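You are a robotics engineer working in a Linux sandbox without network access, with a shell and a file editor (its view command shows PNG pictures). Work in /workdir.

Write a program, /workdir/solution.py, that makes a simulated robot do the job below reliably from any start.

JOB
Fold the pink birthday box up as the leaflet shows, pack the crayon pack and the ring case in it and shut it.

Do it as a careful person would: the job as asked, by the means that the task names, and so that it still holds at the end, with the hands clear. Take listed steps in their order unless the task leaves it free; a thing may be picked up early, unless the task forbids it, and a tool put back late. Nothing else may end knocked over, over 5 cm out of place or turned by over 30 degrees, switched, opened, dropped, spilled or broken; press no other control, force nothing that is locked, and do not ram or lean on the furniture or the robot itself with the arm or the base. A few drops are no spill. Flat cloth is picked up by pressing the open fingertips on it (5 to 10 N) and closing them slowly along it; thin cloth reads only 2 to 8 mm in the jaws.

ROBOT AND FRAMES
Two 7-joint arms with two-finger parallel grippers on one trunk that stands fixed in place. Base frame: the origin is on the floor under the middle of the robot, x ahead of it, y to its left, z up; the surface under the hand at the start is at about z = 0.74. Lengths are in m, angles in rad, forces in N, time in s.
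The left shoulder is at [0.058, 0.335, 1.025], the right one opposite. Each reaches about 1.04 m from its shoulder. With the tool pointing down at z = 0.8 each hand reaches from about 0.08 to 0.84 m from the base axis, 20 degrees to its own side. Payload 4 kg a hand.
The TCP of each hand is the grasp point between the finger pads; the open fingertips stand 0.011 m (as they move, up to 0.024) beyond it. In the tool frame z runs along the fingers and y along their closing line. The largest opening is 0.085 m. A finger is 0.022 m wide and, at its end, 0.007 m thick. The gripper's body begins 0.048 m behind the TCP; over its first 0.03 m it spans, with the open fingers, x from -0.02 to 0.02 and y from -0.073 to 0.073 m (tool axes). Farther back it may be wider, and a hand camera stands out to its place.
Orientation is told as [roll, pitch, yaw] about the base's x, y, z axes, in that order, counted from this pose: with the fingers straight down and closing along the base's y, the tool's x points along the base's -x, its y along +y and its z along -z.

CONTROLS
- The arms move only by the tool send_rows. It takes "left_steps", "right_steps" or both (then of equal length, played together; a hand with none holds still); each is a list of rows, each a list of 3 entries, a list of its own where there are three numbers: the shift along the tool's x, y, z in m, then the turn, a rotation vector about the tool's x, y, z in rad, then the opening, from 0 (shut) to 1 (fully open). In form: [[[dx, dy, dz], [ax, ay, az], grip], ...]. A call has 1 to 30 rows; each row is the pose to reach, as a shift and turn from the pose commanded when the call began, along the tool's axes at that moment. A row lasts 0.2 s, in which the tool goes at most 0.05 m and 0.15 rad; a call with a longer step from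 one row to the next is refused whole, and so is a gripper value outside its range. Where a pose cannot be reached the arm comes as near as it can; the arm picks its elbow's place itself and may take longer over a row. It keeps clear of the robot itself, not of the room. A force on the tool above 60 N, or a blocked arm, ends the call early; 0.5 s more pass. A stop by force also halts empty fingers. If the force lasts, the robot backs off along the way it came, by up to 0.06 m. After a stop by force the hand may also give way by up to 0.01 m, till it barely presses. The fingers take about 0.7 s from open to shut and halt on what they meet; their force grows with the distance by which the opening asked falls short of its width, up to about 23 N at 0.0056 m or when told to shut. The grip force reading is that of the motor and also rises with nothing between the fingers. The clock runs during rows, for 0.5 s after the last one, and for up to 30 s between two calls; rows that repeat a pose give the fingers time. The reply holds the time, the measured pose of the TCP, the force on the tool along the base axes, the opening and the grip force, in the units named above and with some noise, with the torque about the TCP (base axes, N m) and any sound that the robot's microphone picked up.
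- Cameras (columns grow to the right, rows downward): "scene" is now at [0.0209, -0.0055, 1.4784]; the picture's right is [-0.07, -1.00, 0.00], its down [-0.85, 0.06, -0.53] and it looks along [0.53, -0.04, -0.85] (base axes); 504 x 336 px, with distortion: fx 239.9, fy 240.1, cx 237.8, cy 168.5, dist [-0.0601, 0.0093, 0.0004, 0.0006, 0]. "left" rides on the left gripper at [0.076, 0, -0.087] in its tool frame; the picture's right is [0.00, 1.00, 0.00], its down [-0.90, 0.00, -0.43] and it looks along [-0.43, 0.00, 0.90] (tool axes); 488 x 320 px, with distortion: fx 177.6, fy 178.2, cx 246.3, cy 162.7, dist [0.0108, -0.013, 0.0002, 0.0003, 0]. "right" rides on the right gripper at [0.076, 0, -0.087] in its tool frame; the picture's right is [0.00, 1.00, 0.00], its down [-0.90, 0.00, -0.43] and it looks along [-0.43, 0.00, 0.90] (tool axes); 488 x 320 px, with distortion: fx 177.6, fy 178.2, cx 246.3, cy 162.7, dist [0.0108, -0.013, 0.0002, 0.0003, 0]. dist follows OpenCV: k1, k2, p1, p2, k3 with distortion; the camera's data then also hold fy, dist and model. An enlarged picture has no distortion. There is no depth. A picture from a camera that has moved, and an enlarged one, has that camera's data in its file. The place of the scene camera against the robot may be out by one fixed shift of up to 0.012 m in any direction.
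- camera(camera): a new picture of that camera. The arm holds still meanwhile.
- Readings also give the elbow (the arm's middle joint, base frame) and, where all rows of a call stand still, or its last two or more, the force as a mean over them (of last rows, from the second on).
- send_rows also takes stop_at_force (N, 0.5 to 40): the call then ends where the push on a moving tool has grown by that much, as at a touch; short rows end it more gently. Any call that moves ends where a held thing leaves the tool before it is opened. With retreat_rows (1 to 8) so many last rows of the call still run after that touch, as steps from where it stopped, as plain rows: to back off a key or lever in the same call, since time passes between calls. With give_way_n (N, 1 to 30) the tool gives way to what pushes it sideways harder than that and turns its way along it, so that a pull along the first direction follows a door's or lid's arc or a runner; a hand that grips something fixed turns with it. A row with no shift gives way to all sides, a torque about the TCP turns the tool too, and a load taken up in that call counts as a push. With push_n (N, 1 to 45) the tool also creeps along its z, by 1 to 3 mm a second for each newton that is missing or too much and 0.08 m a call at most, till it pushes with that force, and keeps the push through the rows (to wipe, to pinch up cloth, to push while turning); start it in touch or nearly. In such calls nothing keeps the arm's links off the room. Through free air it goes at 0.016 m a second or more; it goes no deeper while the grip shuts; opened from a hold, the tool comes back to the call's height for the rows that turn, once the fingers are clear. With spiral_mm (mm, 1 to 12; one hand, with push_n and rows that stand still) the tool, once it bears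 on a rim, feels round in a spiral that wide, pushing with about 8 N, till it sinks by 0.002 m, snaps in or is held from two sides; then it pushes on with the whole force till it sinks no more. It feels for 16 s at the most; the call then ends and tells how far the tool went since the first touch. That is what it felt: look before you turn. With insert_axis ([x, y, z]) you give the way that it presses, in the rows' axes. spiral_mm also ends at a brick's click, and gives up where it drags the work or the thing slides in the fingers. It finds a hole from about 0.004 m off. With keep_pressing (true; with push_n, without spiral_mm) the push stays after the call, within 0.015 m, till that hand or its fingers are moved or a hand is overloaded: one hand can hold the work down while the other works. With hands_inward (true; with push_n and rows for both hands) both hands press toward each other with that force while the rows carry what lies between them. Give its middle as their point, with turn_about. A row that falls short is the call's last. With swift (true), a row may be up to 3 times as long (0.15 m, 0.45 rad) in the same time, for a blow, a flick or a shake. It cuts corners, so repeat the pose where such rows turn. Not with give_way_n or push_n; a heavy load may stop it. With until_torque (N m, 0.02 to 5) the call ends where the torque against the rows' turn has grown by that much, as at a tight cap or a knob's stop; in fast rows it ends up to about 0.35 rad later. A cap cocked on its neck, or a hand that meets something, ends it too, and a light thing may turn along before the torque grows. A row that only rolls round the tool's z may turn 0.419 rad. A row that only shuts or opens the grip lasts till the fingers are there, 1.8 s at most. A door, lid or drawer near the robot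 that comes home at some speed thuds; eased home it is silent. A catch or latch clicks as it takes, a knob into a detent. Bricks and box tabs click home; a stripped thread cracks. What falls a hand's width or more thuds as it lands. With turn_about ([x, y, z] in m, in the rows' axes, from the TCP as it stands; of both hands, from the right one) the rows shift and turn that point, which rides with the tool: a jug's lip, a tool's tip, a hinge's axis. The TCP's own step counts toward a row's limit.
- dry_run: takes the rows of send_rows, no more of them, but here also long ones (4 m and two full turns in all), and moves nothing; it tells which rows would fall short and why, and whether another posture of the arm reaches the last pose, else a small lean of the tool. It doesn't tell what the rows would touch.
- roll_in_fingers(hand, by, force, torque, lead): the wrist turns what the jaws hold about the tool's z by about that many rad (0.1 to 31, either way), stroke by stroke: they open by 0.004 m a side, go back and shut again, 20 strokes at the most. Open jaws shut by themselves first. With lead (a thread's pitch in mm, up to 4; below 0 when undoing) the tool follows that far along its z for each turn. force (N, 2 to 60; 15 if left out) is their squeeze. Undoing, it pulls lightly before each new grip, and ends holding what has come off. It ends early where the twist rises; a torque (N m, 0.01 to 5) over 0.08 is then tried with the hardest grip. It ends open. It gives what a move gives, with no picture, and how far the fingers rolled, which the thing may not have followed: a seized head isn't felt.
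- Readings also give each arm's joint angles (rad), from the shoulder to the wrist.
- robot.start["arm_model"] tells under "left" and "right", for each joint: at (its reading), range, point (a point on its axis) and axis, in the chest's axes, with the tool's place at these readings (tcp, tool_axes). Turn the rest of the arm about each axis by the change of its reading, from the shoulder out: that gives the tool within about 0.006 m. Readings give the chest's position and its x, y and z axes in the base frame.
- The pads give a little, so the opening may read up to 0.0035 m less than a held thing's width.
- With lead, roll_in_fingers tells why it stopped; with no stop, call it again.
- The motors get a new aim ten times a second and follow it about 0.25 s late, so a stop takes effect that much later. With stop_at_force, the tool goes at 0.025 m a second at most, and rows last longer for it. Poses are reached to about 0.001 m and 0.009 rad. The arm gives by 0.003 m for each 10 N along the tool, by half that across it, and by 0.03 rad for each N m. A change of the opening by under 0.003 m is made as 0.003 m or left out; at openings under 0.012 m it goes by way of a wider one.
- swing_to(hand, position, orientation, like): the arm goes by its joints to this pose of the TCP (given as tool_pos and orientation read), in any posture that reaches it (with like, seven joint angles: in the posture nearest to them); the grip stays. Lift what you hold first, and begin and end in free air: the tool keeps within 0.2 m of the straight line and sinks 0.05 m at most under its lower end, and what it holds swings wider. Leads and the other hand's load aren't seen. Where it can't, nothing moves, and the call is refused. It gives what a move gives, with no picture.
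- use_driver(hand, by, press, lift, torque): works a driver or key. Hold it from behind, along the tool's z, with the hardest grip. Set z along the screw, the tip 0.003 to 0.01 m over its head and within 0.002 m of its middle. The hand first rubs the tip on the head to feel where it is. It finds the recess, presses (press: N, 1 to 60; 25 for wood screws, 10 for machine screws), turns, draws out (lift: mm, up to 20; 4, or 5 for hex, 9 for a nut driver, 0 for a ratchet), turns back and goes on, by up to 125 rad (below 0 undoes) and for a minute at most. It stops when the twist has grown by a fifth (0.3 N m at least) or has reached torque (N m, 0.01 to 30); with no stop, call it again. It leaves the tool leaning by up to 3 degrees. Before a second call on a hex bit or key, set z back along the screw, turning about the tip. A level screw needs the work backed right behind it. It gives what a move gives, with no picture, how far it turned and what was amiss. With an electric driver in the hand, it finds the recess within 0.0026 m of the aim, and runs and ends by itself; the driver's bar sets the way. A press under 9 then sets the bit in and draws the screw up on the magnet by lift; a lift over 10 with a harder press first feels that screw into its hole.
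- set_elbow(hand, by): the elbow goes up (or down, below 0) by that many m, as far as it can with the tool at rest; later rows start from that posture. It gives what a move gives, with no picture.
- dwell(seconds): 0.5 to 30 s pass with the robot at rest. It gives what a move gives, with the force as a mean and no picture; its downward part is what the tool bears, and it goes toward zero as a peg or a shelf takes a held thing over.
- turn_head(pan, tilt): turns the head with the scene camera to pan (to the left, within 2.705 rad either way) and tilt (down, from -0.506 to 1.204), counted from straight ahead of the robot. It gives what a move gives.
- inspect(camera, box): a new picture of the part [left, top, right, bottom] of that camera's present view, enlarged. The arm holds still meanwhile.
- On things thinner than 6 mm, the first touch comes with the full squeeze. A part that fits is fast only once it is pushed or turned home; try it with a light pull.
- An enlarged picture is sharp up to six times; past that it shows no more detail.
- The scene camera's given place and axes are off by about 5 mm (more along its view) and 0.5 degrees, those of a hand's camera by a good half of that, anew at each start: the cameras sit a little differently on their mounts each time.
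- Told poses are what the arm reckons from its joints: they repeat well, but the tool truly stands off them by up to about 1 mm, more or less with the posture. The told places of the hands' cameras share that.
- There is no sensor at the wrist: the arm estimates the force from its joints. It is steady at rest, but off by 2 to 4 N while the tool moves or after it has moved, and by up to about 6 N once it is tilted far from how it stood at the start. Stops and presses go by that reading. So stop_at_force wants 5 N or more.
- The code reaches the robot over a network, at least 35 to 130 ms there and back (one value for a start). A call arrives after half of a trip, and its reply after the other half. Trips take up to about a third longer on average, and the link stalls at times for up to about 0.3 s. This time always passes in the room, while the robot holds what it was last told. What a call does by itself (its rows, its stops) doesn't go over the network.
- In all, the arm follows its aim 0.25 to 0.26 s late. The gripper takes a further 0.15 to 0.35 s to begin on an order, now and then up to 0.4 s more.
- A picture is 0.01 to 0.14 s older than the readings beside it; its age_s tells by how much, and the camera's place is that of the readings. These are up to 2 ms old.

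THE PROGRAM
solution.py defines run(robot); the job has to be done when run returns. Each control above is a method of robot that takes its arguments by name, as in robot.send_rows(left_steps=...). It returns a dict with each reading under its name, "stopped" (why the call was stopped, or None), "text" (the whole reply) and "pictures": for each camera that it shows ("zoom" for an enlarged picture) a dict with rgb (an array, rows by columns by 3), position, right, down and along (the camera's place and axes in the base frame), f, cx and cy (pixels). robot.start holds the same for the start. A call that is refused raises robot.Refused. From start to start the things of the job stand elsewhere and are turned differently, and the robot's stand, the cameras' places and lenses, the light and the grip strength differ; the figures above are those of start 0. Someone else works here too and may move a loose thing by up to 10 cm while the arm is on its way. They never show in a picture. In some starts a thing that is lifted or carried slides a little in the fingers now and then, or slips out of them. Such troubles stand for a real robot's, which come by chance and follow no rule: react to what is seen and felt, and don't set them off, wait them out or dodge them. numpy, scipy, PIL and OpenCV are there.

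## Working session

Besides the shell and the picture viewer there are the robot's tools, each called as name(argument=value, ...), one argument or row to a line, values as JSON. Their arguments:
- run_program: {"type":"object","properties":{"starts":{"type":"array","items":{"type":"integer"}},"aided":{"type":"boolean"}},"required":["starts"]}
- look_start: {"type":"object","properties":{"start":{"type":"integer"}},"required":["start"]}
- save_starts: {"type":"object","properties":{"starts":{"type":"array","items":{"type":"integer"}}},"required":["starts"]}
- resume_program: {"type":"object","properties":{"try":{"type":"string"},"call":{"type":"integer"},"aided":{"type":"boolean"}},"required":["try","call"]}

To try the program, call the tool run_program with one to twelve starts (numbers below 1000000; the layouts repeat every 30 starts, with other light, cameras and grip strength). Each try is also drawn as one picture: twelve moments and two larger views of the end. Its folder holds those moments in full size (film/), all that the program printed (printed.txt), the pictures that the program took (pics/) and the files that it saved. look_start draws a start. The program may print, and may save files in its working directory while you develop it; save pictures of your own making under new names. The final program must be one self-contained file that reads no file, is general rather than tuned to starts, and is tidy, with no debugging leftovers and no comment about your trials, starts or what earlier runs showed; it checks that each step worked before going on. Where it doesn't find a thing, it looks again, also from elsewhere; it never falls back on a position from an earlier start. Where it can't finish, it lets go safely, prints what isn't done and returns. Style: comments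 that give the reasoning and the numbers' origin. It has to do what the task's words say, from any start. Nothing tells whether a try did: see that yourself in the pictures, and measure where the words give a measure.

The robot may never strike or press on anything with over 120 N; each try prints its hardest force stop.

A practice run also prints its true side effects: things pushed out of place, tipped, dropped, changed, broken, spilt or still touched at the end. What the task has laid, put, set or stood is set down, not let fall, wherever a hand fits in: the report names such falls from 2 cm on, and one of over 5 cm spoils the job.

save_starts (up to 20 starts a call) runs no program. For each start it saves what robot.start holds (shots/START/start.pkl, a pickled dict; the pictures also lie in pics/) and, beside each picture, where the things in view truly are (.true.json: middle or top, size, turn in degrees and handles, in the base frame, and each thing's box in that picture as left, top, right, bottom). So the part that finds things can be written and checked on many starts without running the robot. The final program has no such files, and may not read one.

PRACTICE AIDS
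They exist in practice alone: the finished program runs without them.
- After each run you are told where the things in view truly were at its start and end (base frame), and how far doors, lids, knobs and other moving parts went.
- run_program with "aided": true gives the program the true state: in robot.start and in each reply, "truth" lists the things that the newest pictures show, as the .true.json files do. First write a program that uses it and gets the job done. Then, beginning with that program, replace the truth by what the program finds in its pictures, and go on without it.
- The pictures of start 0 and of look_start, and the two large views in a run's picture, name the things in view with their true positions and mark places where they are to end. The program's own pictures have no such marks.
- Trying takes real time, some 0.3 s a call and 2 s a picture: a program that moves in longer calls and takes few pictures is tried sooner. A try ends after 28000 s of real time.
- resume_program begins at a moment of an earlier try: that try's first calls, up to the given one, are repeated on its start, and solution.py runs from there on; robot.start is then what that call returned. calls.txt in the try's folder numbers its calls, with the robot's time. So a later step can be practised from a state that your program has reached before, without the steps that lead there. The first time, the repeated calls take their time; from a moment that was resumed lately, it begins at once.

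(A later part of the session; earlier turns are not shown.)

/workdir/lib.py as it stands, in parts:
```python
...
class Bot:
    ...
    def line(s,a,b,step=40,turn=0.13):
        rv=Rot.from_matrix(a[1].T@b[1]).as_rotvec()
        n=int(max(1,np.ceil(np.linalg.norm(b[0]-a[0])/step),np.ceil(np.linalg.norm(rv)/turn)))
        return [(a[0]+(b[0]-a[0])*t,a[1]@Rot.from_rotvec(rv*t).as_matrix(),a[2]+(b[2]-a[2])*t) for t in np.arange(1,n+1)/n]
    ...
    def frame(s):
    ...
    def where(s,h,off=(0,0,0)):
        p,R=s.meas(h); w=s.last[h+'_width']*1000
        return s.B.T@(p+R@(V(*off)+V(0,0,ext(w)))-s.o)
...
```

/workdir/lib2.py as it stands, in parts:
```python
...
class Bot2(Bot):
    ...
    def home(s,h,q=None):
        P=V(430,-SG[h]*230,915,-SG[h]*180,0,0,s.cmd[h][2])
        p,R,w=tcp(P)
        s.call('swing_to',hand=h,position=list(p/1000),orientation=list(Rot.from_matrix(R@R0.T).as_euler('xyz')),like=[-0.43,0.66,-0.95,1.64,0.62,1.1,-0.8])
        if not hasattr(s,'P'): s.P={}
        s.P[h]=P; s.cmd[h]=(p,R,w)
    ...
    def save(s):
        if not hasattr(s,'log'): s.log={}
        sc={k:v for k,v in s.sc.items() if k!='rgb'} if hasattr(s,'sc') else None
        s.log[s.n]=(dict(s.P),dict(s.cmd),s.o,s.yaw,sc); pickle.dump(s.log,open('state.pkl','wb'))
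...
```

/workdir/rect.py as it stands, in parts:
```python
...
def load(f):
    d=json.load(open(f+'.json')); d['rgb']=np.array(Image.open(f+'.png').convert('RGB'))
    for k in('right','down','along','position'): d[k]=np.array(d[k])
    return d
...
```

View /workdir/v/m.png

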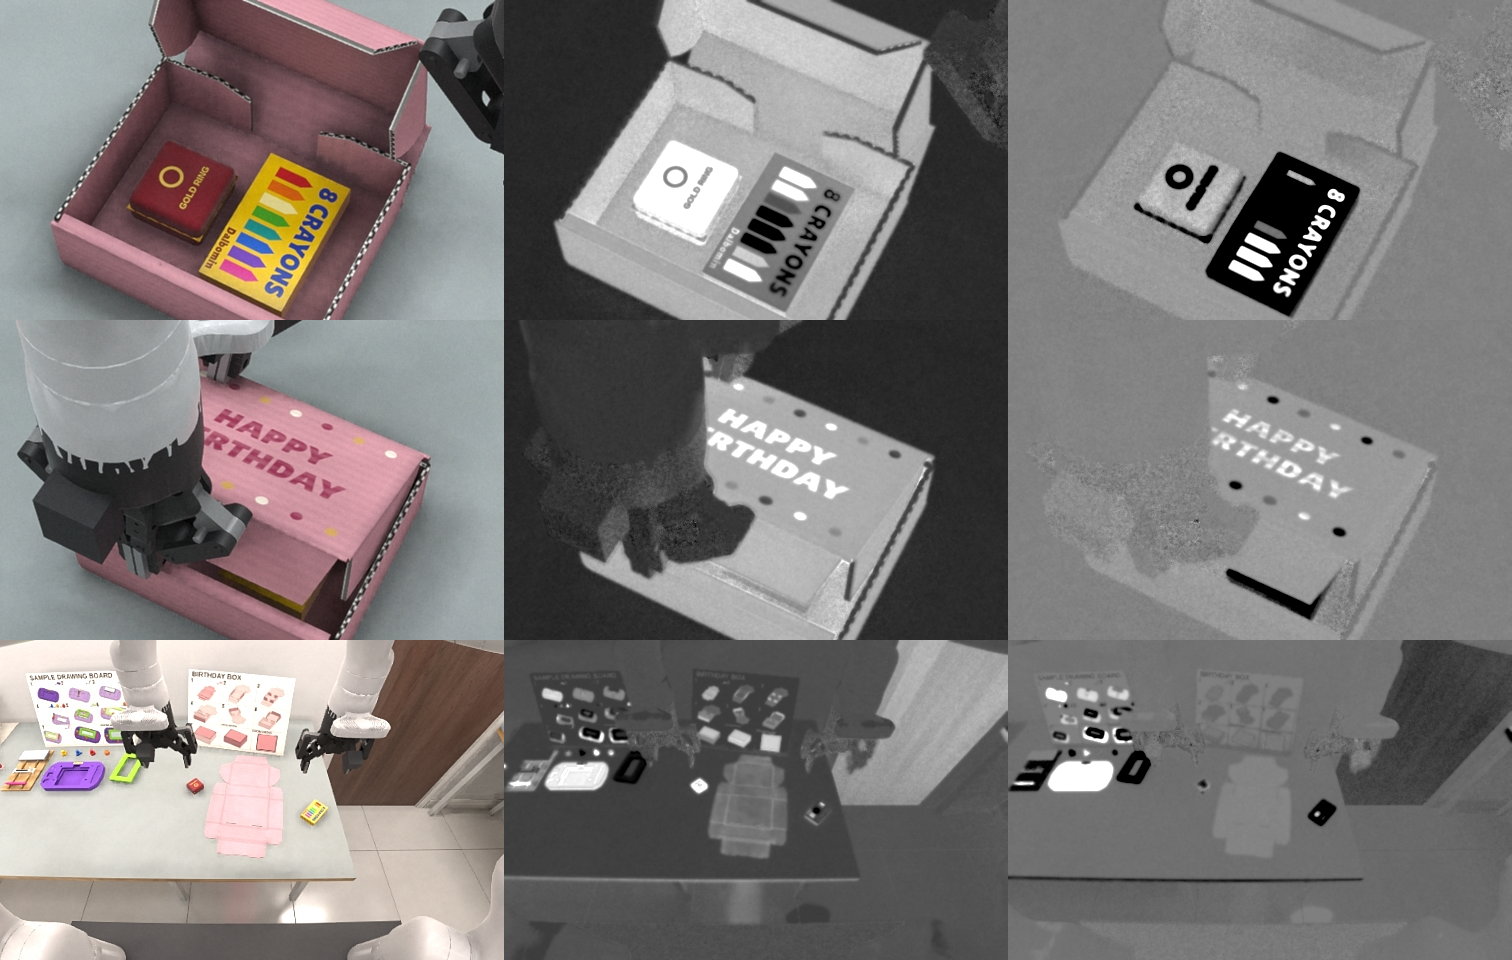

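```bash
mkdir -p /workdir/src && cd /workdir/src && cat > p1_geom.py <<'E'
"""Fold the pink mailer box as its leaflet shows, pack two things in it and shut it.

The leaflet's order: both sides up, the four ears in, the front wall up and its
inner wall rolled in till the tabs click, the lid's wings and flap up, and the
lid shut with wings and flap inside. The things go in before the lid is shut.

Lengths are in mm and angles in degrees, except at the robot's interface.
The box frame has its origin on the table under the middle of the box's floor,
X to the box's right, Y toward its lid and z up.
"""
import re

import cv2
import numpy as np
from scipy.optimize import least_squares
from scipy.spatial.transform import Rotation

TABLE = 740.0                       # height of the table top, from the job's description
HANDS = ("left", "right")
SIGN = {"left": -1, "right": 1}     # the side of the box (X) that a hand works on
OTHER = {"left": "right", "right": "left"}


class Trouble(Exception):
    """A step did not go as meant; the caller may look again and repeat it."""


class GiveUp(Exception):
    """A step failed for good."""


def vec(*values):
    return np.array(values, float)


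def sin(degrees):
    return np.sin(np.radians(degrees))


def cos(degrees):
    return np.cos(np.radians(degrees))


def heading(degrees):
    return vec(cos(degrees), sin(degrees))


def rotation(x, y, z):
    """Matrix of a rotation vector given in degrees."""
    return Rotation.from_rotvec([x, y, z], degrees=True).as_matrix()


def planar(degrees):
    return rotation(0, 0, degrees)[:2, :2]


def nearest(angle, to, period=360):
    """The angle that equals `angle` up to `period` and lies nearest `to`."""
    return to + (angle - to + period / 2) % period - period / 2


# ------------------------------------------------------------------ the things

# Length, width and height of the things to pack, and the radius of their corners.
SIZES = {"crayon pack": (92, 55, 17, 0), "ring case": (50, 50, 26, 4)}

# The die-cut, measured in enlarged pictures of the flat blank.
HALF_CARD = 1.5                     # the card is 3 thick and hinges at its middle
SIDE_X, WALL_Y = 81.5, 66.5         # creases round the floor
WALL = 51.2                         # height of the walls between their creases
EAR_Y = 63.2                        # creases of the ears
WALL_TOP, INNER_WALL = 6.8, 48.6    # the two panels that roll over the front ears
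LID, FLAP, WING = 122.8, 42.5, 43.0
WING_X = 77.0                       # creases of the wings
LID_Y = WALL_Y + WALL               # crease of the lid in the flat blank
FLAP_Y = LID_Y + LID
RIM = WALL + 2 * HALF_CARD          # height of the folded front wall


def die_cut():
    """Each panel's parent, the way it points from its crease, and its convex outline.

    An outline begins with the two ends of the crease that joins it to its parent.
    """
    def strip(y0, y1, x0, x1):
        return [(-x0, y0), (x0, y0), (x1, y1), (-x1, y1)]

    top = -WALL_Y - WALL
    inner = top - WALL_TOP
    panels = {
        "floor": (None, (0, 1), strip(-WALL_Y, WALL_Y, SIDE_X, SIDE_X)),
        "front wall": ("floor", (0, -1), strip(-WALL_Y, top, 82.5, 82.5)),
        "wall top": ("front wall", (0, -1), strip(top, inner, 82.5, 82.5)),
        "inner wall": ("wall top", (0, -1), strip(inner, inner - INNER_WALL, 79, 76)),
        "back wall": ("floor", (0, 1), strip(WALL_Y, LID_Y, 82, 82)),
        "lid": ("back wall", (0, 1), strip(LID_Y, FLAP_Y, WING_X, WING_X)),
        "flap": ("lid", (0, 1), strip(FLAP_Y, FLAP_Y + FLAP, 71.5, 60.5)),
    }
    rim = SIDE_X + WALL
    side = [(SIDE_X, -EAR_Y), (SIDE_X, EAR_Y), (rim, EAR_Y), (rim, -EAR_Y)]
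    front = [(84.5, -EAR_Y), (130.8, -EAR_Y), (130.8, -104), (121, -122), (84.5, -122)]
    back = [(84.5, EAR_Y), (130.8, EAR_Y), (130.8, 100), (121, 120.3), (84.5, 120.3)]
    wing = [(WING_X, 122), (WING_X, 234), (120, 217), (120, 169), (105, 140), (95, 130), (87, 125)]
    for hand, s in SIGN.items():
        for name, parent, out, outline in (("side", "floor", (s, 0), side),
                                           ("front ear", f"{hand} side", (0, -1), front),
                                           ("back ear", f"{hand} side", (0, 1), back),
                                           ("wing", "lid", (s, 0), wing)):
            panels[f"{hand} {name}"] = (parent, out, [(s * x, y) for x, y in outline])
    return {name: (parent, vec(*out), np.array(outline, float))
            for name, (parent, out, outline) in panels.items()}


PANELS = die_cut()
CREASES = list(PANELS)[1:]


def panel_frames(state):
    """Axes and origin of each panel's copy of the flat blank's frame, in the base frame.

    `state` holds the box's x, y and yaw and, under each panel's name, its crease's angle.
    """
    frames = {}
    for name, (parent, out, outline) in PANELS.items():
        if parent is None:
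            frames[name] = rotation(0, 0, state["yaw"]), vec(state["x"], state["y"], TABLE + HALF_CARD)
            continue
        axes, origin = frames[parent]
        fold = rotation(out[1] * state[name], -out[0] * state[name], 0)
        hinge = vec(*outline[0], 0)
        frames[name] = axes @ fold, origin + axes @ (hinge - fold @ hinge)
    return (np.array([axes for axes, _ in frames.values()]),
            np.array([origin for _, origin in frames.values()]))


def panel_corners(state):
    return [outline @ axes[:, :2].T + origin
            for (_, _, outline), axes, origin in zip(PANELS.values(), *panel_frames(state))]


def carried_by(names):
    """The named panels and all that hang on them."""
    found = set(names)
    for name, (parent, _, _) in PANELS.items():
        if parent in found:
            found.add(name)
    return found


def lid_point(wall, lid, along, above=HALF_CARD):
    """(Y, z) of the point `along` the lid from its crease and `above` its middle, outward."""
    return (vec(WALL_Y, HALF_CARD) + WALL * heading(wall)
            + along * heading(wall + lid) + above * heading(wall + lid - 90))


def inner_wall_point(wall, roll, along, above=0.0, share=0.2):
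    """(Y, z) of a point on the inner wall; the wall top's crease takes `share` of `roll`."""
    point = (vec(WALL_Y, HALF_CARD) + WALL * heading(wall) + WALL_TOP * heading(wall + roll * share)
             + along * heading(wall + roll) + above * heading(wall + roll - 90))
    return point * (-1, 1)


E
cat > p2_vision.py <<'E'
# ---------------------------------------------------------------------- seeing

PINK = 0.33     # ln(R/G) of the pink card less that of the table, whatever the light


class View:
    """One picture: its camera, and its colours as ratios against the table's."""

    def __init__(self, picture, camera, tint=None):
        self.camera = camera
        self.rgb = np.asarray(picture["rgb"])
        self.centre = np.array(picture["position"], float) * 1000
        self.axes = np.array([picture[key] for key in ("right", "down", "along")], float)
        self.focal = vec(picture["f"], picture.get("fy") or picture["f"])
        self.middle = vec(picture["cx"], picture["cy"])
        self.dist = picture.get("dist")
        smooth = cv2.GaussianBlur(self.rgb.astype(np.float32), (0, 0), 0.7)
        self.logs = np.log(smooth + 4)
        ratios = self.logs[..., [0, 2]] - self.logs[..., [1]]
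        self.tint = self.table_tint(ratios) if tint is None else tint
        self.red, self.blue = np.moveaxis(ratios - self.tint, 2, 0)
        # Where red is clipped, the card is known by its blue, a fifth as strong.
        clipped = np.clip((smooth[..., 0] - 243) / 8, 0, 1) * (smooth[..., 1] < 243)
        red = np.maximum(self.red, np.minimum(5 * self.blue, PINK) * clipped)
        # Brown and yellow are red too, but short of blue.
        self.pink = np.clip((red + 2 * np.minimum(self.blue, 0)) / PINK, 0, 1.6).astype(np.float32)

    def table_tint(self, ratios):
        """The table is the least red of the large things before the robot."""
        spots = np.mgrid[300:700:10, -200:350:10, TABLE:TABLE + 1].reshape(3, -1).T
        values = sample(ratios, self.project(spots, {}), np.nan)
        values = values[np.isfinite(values[:, 0])]
        if len(values) < 50:
            values = ratios.reshape(-1, 2)
        return np.median(values[values[:, 0] <= np.median(values[:, 0])], axis=0).astype(np.float32)

    def placed(self, state):
        """The camera's true place and axes; `state` holds how far it sits off the told ones."""
        error = [state.get((self.camera, i), 0.0) for i in range(6)]
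        return self.centre + error[:3] @ self.axes, rotation(*error[3:]) @ self.axes

    def project(self, points, state):
        eye, axes = self.placed(state)
        seen = (np.asarray(points) - eye) @ axes.T
        flat = seen[..., :2] / np.maximum(seen[..., 2:], 1.0)
        if self.dist is not None:
            k1, k2, p1, p2, k3 = self.dist
            x, y = flat[..., 0], flat[..., 1]
            r2 = np.minimum(x * x + y * y, 3.0)     # the lens model holds only within the picture
            gain = 1 + r2 * (k1 + r2 * (k2 + r2 * k3))
            flat = np.stack([x * gain + 2 * p1 * x * y + p2 * (r2 + 2 * x * x),
                             y * gain + 2 * p2 * x * y + p1 * (r2 + 2 * y * y)], -1)
        return flat * self.focal + self.middle

    def unproject(self, pixels, z, state):
        """Where the rays through these pixels meet the level z."""
        flat = (np.asarray(pixels, float).reshape(-1, 1, 2) - self.middle) / self.focal
        if self.dist is not None:
            flat = cv2.undistortPoints(flat, np.eye(3), np.array(self.dist, float))
        eye, axes = self.placed(state)
        rays = np.c_[flat[:, 0], np.ones(len(flat))] @ axes
        return eye + rays * (z - eye[2]) / np.minimum(rays[:, 2:], -1e-3)

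    def scale(self, point, state):
        """Pixels to the mm at a point."""
        eye, axes = self.placed(state)
        return self.focal[0] / max((point - eye) @ axes[2], 50.0)

    def from_above(self, image, state, fill=0.0):
        """An image of this view redrawn on the map of the table."""
        spots = np.dstack([MAP_SPOTS, np.full(MAP_SPOTS.shape[:2], TABLE)])
        pixels = self.project(spots, state)
        blur = 0.4 * CELL * self.scale(vec(450, 0, TABLE), state)
        return sample(cv2.GaussianBlur(image, (0, 0), blur), pixels, fill)


def sample(image, pixels, fill=0.0):
    pixels = np.asarray(pixels, np.float32)
    grid = pixels if pixels.ndim == 3 else pixels[None]
    values = cv2.remap(image.astype(np.float32), grid[..., 0], grid[..., 1], cv2.INTER_LINEAR,
                       borderMode=cv2.BORDER_CONSTANT, borderValue=(fill,) * 4)
    return values if pixels.ndim == 3 else values[0]


# A map of all that the arms can reach: rows run along the base's x, columns along its y.
CELL = 4.0
MAP_CORNER = vec(0, -640)
MAP_SPOTS = MAP_CORNER + CELL * np.moveaxis(np.mgrid[0:280, 0:320], 0, 2)


def map_of(polygons):
    """The map's cells under the convex hull of each polygon."""
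    cells = np.zeros(MAP_SPOTS.shape[:2], np.uint8)
    for polygon in polygons:
        corners = np.round((np.asarray(polygon)[:, :2] - MAP_CORNER)[:, ::-1] / CELL * 16).astype(np.int32)
        cv2.fillConvexPoly(cells, cv2.convexHull(corners), 1, shift=4)
    return cells > 0


def distance_to(cells):
    return CELL * cv2.distanceTransform((~cells).astype(np.uint8), cv2.DIST_L2, 5)


def card_model():
    """The panels as prisms to cast rays at, and points every 5 mm along their edges."""
    planes = np.tile(vec(0, 0, 1, HALF_CARD), (len(PANELS), 9, 1))   # normal and offset
    planes[:, 1, 2] = -1
    is_pink = np.ones(planes.shape[:2], bool)
    owners, points, tangents = [], [], []
    for k, (name, (_, _, outline)) in enumerate(PANELS.items()):
        creases = [child[:2] for parent, _, child in PANELS.values() if parent == name] + [outline[:2]]
        for i, (a, b) in enumerate(zip(outline, np.roll(outline, -1, axis=0))):
            length = np.linalg.norm(b - a)
            along = (b - a) / length
            out = vec(along[1], -along[0])
            out *= np.sign(out @ (a - outline.mean(axis=0)))
            planes[k, 2 + i] = *out, 0, out @ a
            # A crease is pink all round; a cut edge shows the grey of the flutes.
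            is_pink[k, 2 + i] = any(np.abs((ends - a) @ out).max() < 0.1 for ends in creases)
            for t in np.arange(length % 5 / 2 + 2.5, length - 2, 5):
                for face in (-HALF_CARD, HALF_CARD):
                    owners.append(k)
                    points.append([*(a + t * along), face])
                    tangents.append([*along, 0])
    return planes, is_pink, np.array(owners), np.array(points), np.array(tangents)


PLANES, PLANE_IS_PINK, OWNERS, EDGE_POINTS, EDGE_TANGENTS = card_model()


def panel_numbers(names):
    return [k for k, name in enumerate(PANELS) if name in names]


def edge_points(state, chosen):
    axes, origins = panel_frames(state)
    owners = OWNERS[chosen]
    return (np.einsum("nij,nj->ni", axes[owners], EDGE_POINTS[chosen]) + origins[owners],
            np.einsum("nij,nj->ni", axes[owners], EDGE_TANGENTS[chosen]))


def cast(eye, rays, state, present):
    """How far each ray runs till it meets one of the panels `present`, and if it meets pink."""
    axes, origins = panel_frames(state)
    reach, pink = np.full(len(rays), np.inf), np.zeros(len(rays), bool)
    for k in panel_numbers(present):
        normals = PLANES[k, :, :3] @ axes[k].T
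        slope = rays @ normals.T + 1e-9
        meets = (PLANES[k, :, 3] - normals @ (eye - origins[k])) / slope
        entries = np.where(slope < 0, meets, -np.inf)
        entry = entries.max(axis=1)
        hit = (entry < np.where(slope > 0, meets, np.inf).min(axis=1)) & (entry < reach) & (entry > 0)
        reach[hit] = entry[hit]
        pink[hit] = PLANE_IS_PINK[k, entries[hit].argmax(axis=1)]
    return reach, pink


def expected_edges(view, state, present, wanted):
    """Edge points of the panels `wanted` that should show as a border of pink in the view.

    Gives their numbers, their pixels and the unit normals that point out of the pink.
    """
    chosen = np.flatnonzero(np.isin(OWNERS, panel_numbers(wanted)))
    points, tangents = edge_points(state, chosen)
    eye, _ = view.placed(state)
    reach = np.linalg.norm(points - eye, axis=1)
    aside = np.cross(tangents, points - eye)
    aside /= np.linalg.norm(aside, axis=1, keepdims=True) + 1e-9
    # Rays pass this far to either side: a thinner line would be lost in the blur.
    gap = max(0.9, 1.2 / view.scale(points.mean(axis=0), state))
    (far_a, pink_a), (far_b, pink_b) = (
        cast(eye, (points + s * gap * aside - eye) / reach[:, None], state, present) for s in (1, -1))
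    in_sight = np.minimum(far_a, far_b) > reach - 12
    # Of the two rims of a cut edge only the one at the border counts.
    (_, near_a), (_, near_b) = (
        cast(eye, (points + s * 0.2 * aside - eye) / reach[:, None], state, present) for s in (1, -1))
    pixels = view.project(points, state)
    inside = ((pixels > 3) & (pixels < vec(*view.pink.shape[::-1]) - 4)).all(axis=1)
    keep = (pink_a != pink_b) & (near_a == pink_a) & (near_b == pink_b) & in_sight & inside
    along = view.project(points + tangents, state) - pixels
    normals = along[:, ::-1] * (1, -1) / (np.linalg.norm(along, axis=1, keepdims=True) + 1e-9)
    outward = view.project(points + aside * np.where(pink_a, -1, 1)[:, None], state) - pixels
    normals *= np.sign((normals * outward).sum(axis=1))[:, None]
    return chosen[keep], pixels[keep], normals[keep]


def measure_edges(view, pixels, normals, span):
    """Offset and height of the steepest fall of pink within `span` pixels along each normal."""
    if not len(pixels):
        return np.zeros(0), np.zeros(0)
    steps = np.arange(-np.ceil(span) - 2, np.ceil(span) + 2.1, 0.5)
    profile = sample(view.pink, pixels[:, None] + steps[None, :, None] * normals[:, None], np.nan)
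    fall = np.nan_to_num(profile[:, :-6] - profile[:, 6:])
    steps = steps[3:-3]
    best = (fall * (1 - 0.3 * (steps / steps[-1]) ** 2))[:, 1:-1].argmax(axis=1) + 1
    before, peak, after = (fall[np.arange(len(fall)), best + i] for i in (-1, 0, 1))
    vertex = np.clip((after - before) / (2 * np.maximum(2 * peak - before - after, 1e-3)), -1, 1)
    return steps[best] + 0.5 * vertex, peak


def fit_box(views, state, spreads, spans, present=PANELS):
    """Fit the entries of `state` named in `spreads` to the borders of pink in the views.

    `spreads` tells how far each entry may be off; `spans` (mm) how far to seek in each round.
    Gives the new state and, for each view, the share of the expected borders that were found.
    """
    names = list(spreads)
    prior = np.array([state.get(name, 0.0) for name in names])
    stiffness = np.array([spreads[name] ** -2.0 for name in names])
    state = {**state, **dict(zip(names, prior))}
    for span in spans:
        matrix = np.diag(stiffness)
        pull = stiffness * (prior - [state[name] for name in names])
        shares = []
        for view in views:
            chosen, pixels, normals = expected_edges(view, state, present, present)
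            scale = view.scale(vec(state["x"], state["y"], TABLE), state)
            offsets, heights = measure_edges(view, pixels, normals, max(span * scale, 1.5))
            misses = offsets / scale
            shares.append(((heights > 0.2) & (np.abs(misses) < max(1.5, 1 / scale))).sum() / (len(chosen) + 5))
            # Neighbouring points share their errors, so each counts as known to 1.5 mm only.
            weights = np.clip(heights / 0.3 - 0.5, 0, 1) / (1 + (3 * misses / span) ** 2) / 1.5 ** 2
            slopes = np.zeros((len(chosen), len(names)))
            for i, name in enumerate(names):
                nudged = {**state, name: state[name] + 0.01}
                moved = view.project(edge_points(nudged, chosen)[0], nudged) - pixels
                slopes[:, i] = (moved * normals).sum(axis=1) / scale / 0.01
            matrix += slopes.T @ (slopes * weights[:, None])
            pull += slopes.T @ (weights * misses)
        for name, change in zip(names, np.linalg.solve(matrix, pull)):
            state[name] += change
    return state, shares


def edge_support(view, state, present, wanted):
    """Count of expected borders that are there, less a part of those that are not."""
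    _, pixels, normals = expected_edges(view, state, present, wanted)
    offsets, heights = measure_edges(view, pixels, normals, 1.5)
    return (np.clip(heights / 0.4, 0, 1) * np.exp(-(offsets / 2.5) ** 2) - 0.3).sum()


def locate_box(view, state, yaws):
    """The pose at which the box's silhouette best covers the pink on the map."""
    seen = np.minimum(view.from_above(view.pink, state, 0.4), 1) - 0.5
    eye, _ = view.placed(state)
    best = -np.inf
    for yaw in yaws:
        shadows = [eye + (corners - eye) * (TABLE - eye[2]) / (corners[:, 2:] - eye[2])
                   for corners in panel_corners({**state, "yaw": yaw})]
        inside = map_of(shadows)
        pattern = 2 * inside - (distance_to(inside) < 25).astype(np.float32)
        top, left = (where.min() for where in np.nonzero(pattern))
        pattern = pattern[pattern.any(axis=1)][:, pattern.any(axis=0)].astype(np.float32)
        _, score, _, (column, row) = cv2.minMaxLoc(cv2.matchTemplate(seen, pattern, cv2.TM_CCORR))
        if score > best:
            best = score
            found = {"x": state["x"] + CELL * (row - top), "y": state["y"] + CELL * (column - left), "yaw": yaw}
    return {**state, **found}


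E
cd .. && cat > t1.py <<'E'
exec(open('src/p1_geom.py').read()+open('src/p2_vision.py').read())
import pickle,json,time,sys
from PIL import Image
np.set_printoptions(precision=1,suppress=True,linewidth=200)
def draw(view,state,k=2,present=PANELS):
    im=cv2.resize(view.rgb,None,fx=k,fy=k,interpolation=cv2.INTER_CUBIC)
    c,px,n=expected_edges(view,state,present,present)
    for p,d in zip((px+.5)*k-.5,n): cv2.line(im,tuple(np.round(p).astype(int).tolist()),tuple(np.round(p+d*3).astype(int).tolist()),(0,0,255),1)
    return im
POSE={'x':30,'y':30,'yaw':10}
if __name__=='__main__':
  for s in range(90):
    d=pickle.load(open(f'shots/{s}/start.pkl','rb')); t=time.time()
    T={t['name']:t for t in json.load(open(f'shots/{s}/pics/000_scene.true.json'))['things']}['pink birthday box']
    v=View(d['pictures']['scene'],'scene')
    st=dict(x=500,y=0,yaw=-90,**{c:0. for c in CREASES})
    st=locate_box(v,st,range(-270,90,4)); t1=time.time()-t
    st,sh=fit_box([v],st,POSE,(12,8,5,3,3))
    e=vec(st['x']-T['centre'][0]*1000,st['y']-T['centre'][1]*1000,nearest(st['yaw']-T['yaw'],0))
    print(s,e,np.round(sh[0]*100),end=' | ' if s%4<3 else '\n')
  print(t1,time.time()-t)
E
python t1.py
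```

```text
0 [ 3.7 -2.6 -0.3] 91.0 | 1 [-2.8 -0.5 -0.1] 76.0 | 2 [ 1.9 -0.1 -0.1] 87.0 | 3 [ 5.5  4.1 -0.3] 88.0
4 [10.7 -2.1 -0. ] 72.0 | 5 [-2.2  7.2  1.2] 68.0 | 6 [-0.2  2.6 -0.6] 80.0 | 7 [ 2.  -4.8 -0.5] 89.0
8 [4.5 7.5 0.4] 51.0 | 9 [8.8 0.8 0.4] 78.0 | 10 [1.5 3.1 0.4] 71.0 | 11 [7.2 3.6 0.4] 73.0
12 [ 8.8  4.4 -0.1] 86.0 | 13 [ 3.2 -4.9 -1.2] 73.0 | 14 [11.3 -6.5  0.3] 74.0 | 15 [ 1.7 -1.4 -0.2] 84.0
16 [9.3 9.3 0.4] 77.0 | 17 [  6.1 -11.8   0.5] 96.0 | 18 [-0.3  6.5 -0.1] 89.0 | 19 [ 7.3 -4.3 -0.4] 75.0
20 [13.7 11.9  0.6] 68.0 | 21 [-0.7  2.5  0.7] 88.0 | 22 [ 4.8 -9.3  0.5] 51.0 | 23 [-4.7 -7.7 -0. ] 88.0
24 [ 9.1  4.9 -0.4] 78.0 | 25 [ 7.9 -1.8 -0.5] 46.0 | 26 [-2.1 14.9  0.2] 96.0 | 27 [12.1 10.9  0.4] 61.0
28 [17.4 -2.3 -0.9] 48.0 | 29 [7.3 6.9 0.6] 91.0 | 30 [ 5.9 -3.3  0.3] 83.0 | 31 [ 16.7 -10.8   0.1] 82.0
32 [ 5.8  3.5 -0.6] 63.0 | 33 [-11.1  13.   -0.3] 88.0 | 34 [16.2 -4.7 -0.1] 85.0 | 35 [14.7 -1.4 -0.1] 75.0
36 [15.9  4.  -0.1] 55.0 | 37 [10.3 -7.6 -0.6] 82.0 | 38 [-5.9 -7.4 -0.6] 91.0 | 39 [ 11.8 -11.3   0.6] 38.0
40 [14.  -4.1  0.1] 81.0 | 41 [11.5 -1.3  0.1] 42.0 | 42 [11.7 -6.3 -0.7] 58.0 | 43 [23.4  0.7  0.2] 71.0
44 [9.6 3.1 0.4] 88.0 | 45 [-12.3  -5.   -0.4] 85.0 | 46 [7.9 1.7 0.3] 92.0 | 47 [10.1  6.1  0.2] 93.0
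48 [17.6 -7.4 -0.6] 53.0 | 49 [12.5  2.7 -0.5] 57.0 | 50 [0.9 1.6 0.3] 94.0 | 51 [13.3  5.3 -0.4] 62.0
52 [ 8.2 -0.3 -0.2] 84.0 | 53 [ 7.3 13.1  0.1] 89.0 | 54 [-3.3  3.4  0. ] 77.0 | 55 [ 3.6 -2.8 -0. ] 62.0
56 [ 1.1  4.2 -0.4] 90.0 | 57 [ 2.7  5.1 -0. ] 93.0 | 58 [14.5  1.   0. ] 47.0 | 59 [12.2 -5.5  0.2] 86.0
60 [ 7.4  8.5 -0. ] 71.0 | 61 [-5.1  3.2 -0.1] 93.0 | 62 [ 6.3  3.8 -0.3] 95.0 | 63 [-4.2  1.2  0.6] 41.0
64 [6.5 2.3 0.1] 86.0 | 65 [6.4 8.2 1. ] 72.0 | 66 [-4.4 -5.3 -0.1] 75.0 | 67 [ 4.9 13.1 -0.1] 49.0
68 [-1.1 11.7 -0.1] 84.0 | 69 [7.3 3.6 0. ] 81.0 | 70 [-3.1 -4.8 -0.4] 87.0 | 71 [  1.2 -11.4   0.3] 96.0
72 [-4.1 -5.  -1.1] 69.0 | 73 [-2.   9.4 -0.1] 92.0 | 74 [-1.5  6.3  0.3] 95.0 | 75 [ 1.3 -5.9 -0. ] 91.0
76 [ 5.4 -2.8  0.3] 72.0 | 77 [ 4.   2.5 -0.4] 65.0 | 78 [ 2.4 11.7  0.5] 58.0 | 79 [17.  20.5 -0. ] 61.0
80 [5.3 1.5 0.3] 61.0 | 81 [ 6.9 -0.  -0.1] 80.0 | 82 [-5.4 -2.8  0.5] 56.0 | 83 [21.   1.9 -0.6] 52.0
84 [10.2 -3.7 -0.6] 44.0 | 85 [ 7.6  2.5 -0.3] 87.0 | 86 [ 9.2 -7.2  0.6] 53.0 | 87 [  1.3 -15.8   0.1] 78.0
88 [13.2  1.5 -0.2] 81.0 | 89 [ 8.9 -0.3  0.4] 56.0 | 0.22728729248046875 0.30819201469421387
```

```bash
cd /workdir && cat >> src/p2_vision.py <<'E'
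POSE_SPREADS = {"x": 30.0, "y": 30.0, "yaw": 10.0}


def calibrate(views, state):
    """Find how each camera sits on its mount, with the flat blank as the target.

    A hand camera's error turns with its hand, so views from two opposite headings fix
    the blank in the arms' frame; the blank in turn fixes the scene camera.
    Gives the new state, or None if no hand camera saw the blank from both headings.
    """
    poses = {}
    for view in views:
        guess = locate_box(view, state, state["yaw"] + np.arange(-4, 5, 2))
        guess, (share,) = fit_box([view], guess, POSE_SPREADS, (10, 6, 4, 4))
        if share > 0.25 and np.hypot(guess["x"] - state["x"], guess["y"] - state["y"]) < 40:
            poses[view] = vec(guess["x"], guess["y"], guess["yaw"])
    cameras = [view.camera for view in poses]
    if "scene" not in cameras or max(cameras.count(hand) for hand in HANDS) < 2:
        return None
    pose = np.mean([pose for view, pose in poses.items() if view.camera != "scene"], axis=0)
    scene = list(poses)[cameras.index("scene")]
    state = {**state, **dict(zip(POSE_SPREADS, pose))}
    for i, shift in enumerate(scene.axes[:, :2] @ (pose - poses[scene])[:2]):
        state["scene", i] = state.get(("scene", i), 0.0) + shift
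    spreads = dict(POSE_SPREADS)
    for camera in sorted(set(cameras)):
        # The told errors: some 5 + 12 mm and 0.5 degrees for the scene camera, less for a hand's.
        for i, spread in enumerate([20] * 3 + [1] * 3 if camera == "scene" else [3] * 3 + [0.35] * 3):
            spreads[camera, i] = spread
    state, shares = fit_box(list(poses), state, spreads, (10, 8, 5, 4, 3, 2, 2))
    return state if min(shares) > 0.25 else None


def thing_corners(name, place):
    """Corners of a thing that lies flat; `place` is its x, y, yaw and the height that it lies on."""
    length, width, height, radius = SIZES[name]
    outline = [(sx * (length / 2 - radius) + radius * cos(a), sy * (width / 2 - radius) + radius * sin(a))
               for sx, sy, first in ((1, 1, 0), (-1, 1, 90), (-1, -1, 180), (1, -1, 270))
               for a in (first, first + 45, first + 90)]
    outline = outline @ planar(place[2]).T + place[:2]
    return np.array([[*corner, TABLE + place[3] + z] for corner in outline for z in (0, height)])


def find_thing(view, name, state, base=0.0):
    """The place of a thing and the misfit (mm) of its outline, or None.

    The pack is yellow and the case dark red; each patch of that colour and of about
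    the right size is compared with the silhouette that the thing would have there.
    """
    length, width, height, _ = SIZES[name]
    if name == "crayon pack":
        masks = [(view.blue < level) & (view.red > 0) for level in (-0.3, -0.5)]
    else:   # the inside of the box is deep red too, hence the second level
        masks = [(view.red > level) & (view.blue < 0.35) & (view.blue > -0.35) for level in (0.5, 0.72)]
    ways = heading(np.arange(0, 360, 15))
    size = 2 * int(2 * view.scale(vec(450, 0, TABLE), state)) + 1
    best = None
    for mask in masks:
        mask = cv2.morphologyEx(mask.astype(np.uint8), cv2.MORPH_OPEN, np.ones((2, 2), np.uint8)) | (mask & (size < 5))
        mask = cv2.morphologyEx(mask, cv2.MORPH_CLOSE, np.ones((size + 2, size + 2), np.uint8))
        for contour in cv2.findContours(mask, cv2.RETR_EXTERNAL, cv2.CHAIN_APPROX_SIMPLE)[0]:
            hull = cv2.convexHull(contour)[:, 0]
            flat = view.unproject(hull, TABLE + base + height / 2, state)[:, :2].astype(np.float32)
            if not 0.5 < cv2.contourArea(flat) / (length * width) < 2.2:
                continue
            middle, sides, yaw = cv2.minAreaRect(flat)
            scale = view.scale(vec(*middle, TABLE), state)
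            seen = (hull @ ways).max(axis=0) + 0.5

            def misfit(guess):
                pixels = view.project(thing_corners(name, vec(*guess[:3], base)), state)
                return np.append(((pixels @ ways).max(axis=0) - seen) / scale + guess[3], 2 * guess[3])

            yaw += 90 * (sides[0] < sides[1])
            fit = min((least_squares(misfit, [*middle, yaw + turn, 0], loss="soft_l1") for turn in (-15, 15)),
                      key=lambda fit: fit.cost)
            error = np.abs(fit.fun).mean()
            if best is None or error < best[1]:
                best = vec(*fit.x[:3], base), error
    return best


def table_map(view, state, covered):
    """The map's cells that are bare table or lie under the things in `covered`.

    The floor has much the table's colour, so the table is the even surface that
    spreads from round those things without crossing an edge.
    """
    logs = view.from_above(view.logs, state, np.nan)
    slope = np.sqrt(sum(np.gradient(logs, axis=axis) ** 2 for axis in (0, 1))).max(axis=2)
    colour = np.hypot(view.from_above(view.red, state), view.from_above(view.blue, state))
    away = distance_to(covered)
    even = (slope < 0.012) & (colour < 0.06)
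    _, labels = cv2.connectedComponents((distance_to(~even) > 8).astype(np.uint8))
    touching = np.bincount(labels[away < 30], minlength=labels.max() + 1)
    touching[0] = 0
    table = distance_to(touching[labels] > 0.1 * touching.max()) <= 12
    return table | ((away < 20) & (distance_to(table) < 20)) | covered


E
cat > t2.py <<'E'
from t1 import *
ims=[];E=[]
for s in range(int(sys.argv[1]),int(sys.argv[2])):
    d=pickle.load(open(f'shots/{s}/start.pkl','rb')); t=time.time()
    TT={t['name']:t for t in json.load(open(f'shots/{s}/pics/000_scene.true.json'))['things']}; T=TT['pink birthday box']
    V=[View(d['pictures'][c],c) for c in ('scene','left','right')]; v=V[0]
    st=dict(x=500,y=0,yaw=-90,**{c:0. for c in CREASES})
    st=locate_box(v,st,range(-270,90,4)); st,sh=fit_box([v],st,POSE,(12,8,5,3,3))
    st2=calibrate(V+[View(d['pictures'][c],c) for c in ('left','right')],st)
    if st2 is None: print(s,'no calibration')
    else: st=st2
    e=vec(st['x']-T['centre'][0]*1000,st['y']-T['centre'][1]*1000,nearest(st['yaw']-T['yaw'],0))
    cov=panel_corners(st); row=list(e)
    for n in SIZES:
        f=find_thing(v,n,st)
        if f is None or n not in TT: print(s,n,f,n in TT); row+=[np.nan]*4; continue
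        row+=[*(f[0][:2]-vec(*TT[n]['centre'][:2])*1000),nearest(f[0][2]-TT[n]['yaw'],0,180 if n[0]=='c' else 90),f[1]]; cov.append(thing_corners(n,f[0]))
    E.append(row)
    if np.abs(np.array(row)[[0,1,3,4,7,8]]).max()>7: print(s,np.array(row))
    m=table_map(v,st,map_of(cov)); im=v.from_above(v.rgb.astype(np.float32),st); im[m]=im[m]*.7+vec(0,70,0); ims.append(im[::-1,::-1].astype(np.uint8)[30:260])
print(np.nanpercentile(np.abs(E),[50,90,100],axis=0),time.time()-t)
Image.fromarray(np.vstack([np.hstack(ims[i:i+6]) for i in range(0,30,6)])).save('v/m.png')
E
python t2.py 0 30
```

```text
3 [-3.1  2.6  0.2 -5.   0.3 -3.6  1.3 -7.8  1.4 -7.8  1.8]
27 [-3.5 -2.9  0.2 -9.4 -2.  -4.   1.6 -1.5 -5.1 -0.1  1.4]
[[2.1 1.6 0.2 2.1 1.8 2.2 1.3 2.5 2.9 2.3 1.3]
 [3.8 2.9 0.4 5.6 2.8 4.1 1.6 5.2 5.1 5.6 1.7]
 [6.  4.7 0.6 9.4 5.  5.1 1.8 7.8 5.8 8.6 1.8]] 1.7773454189300537
```

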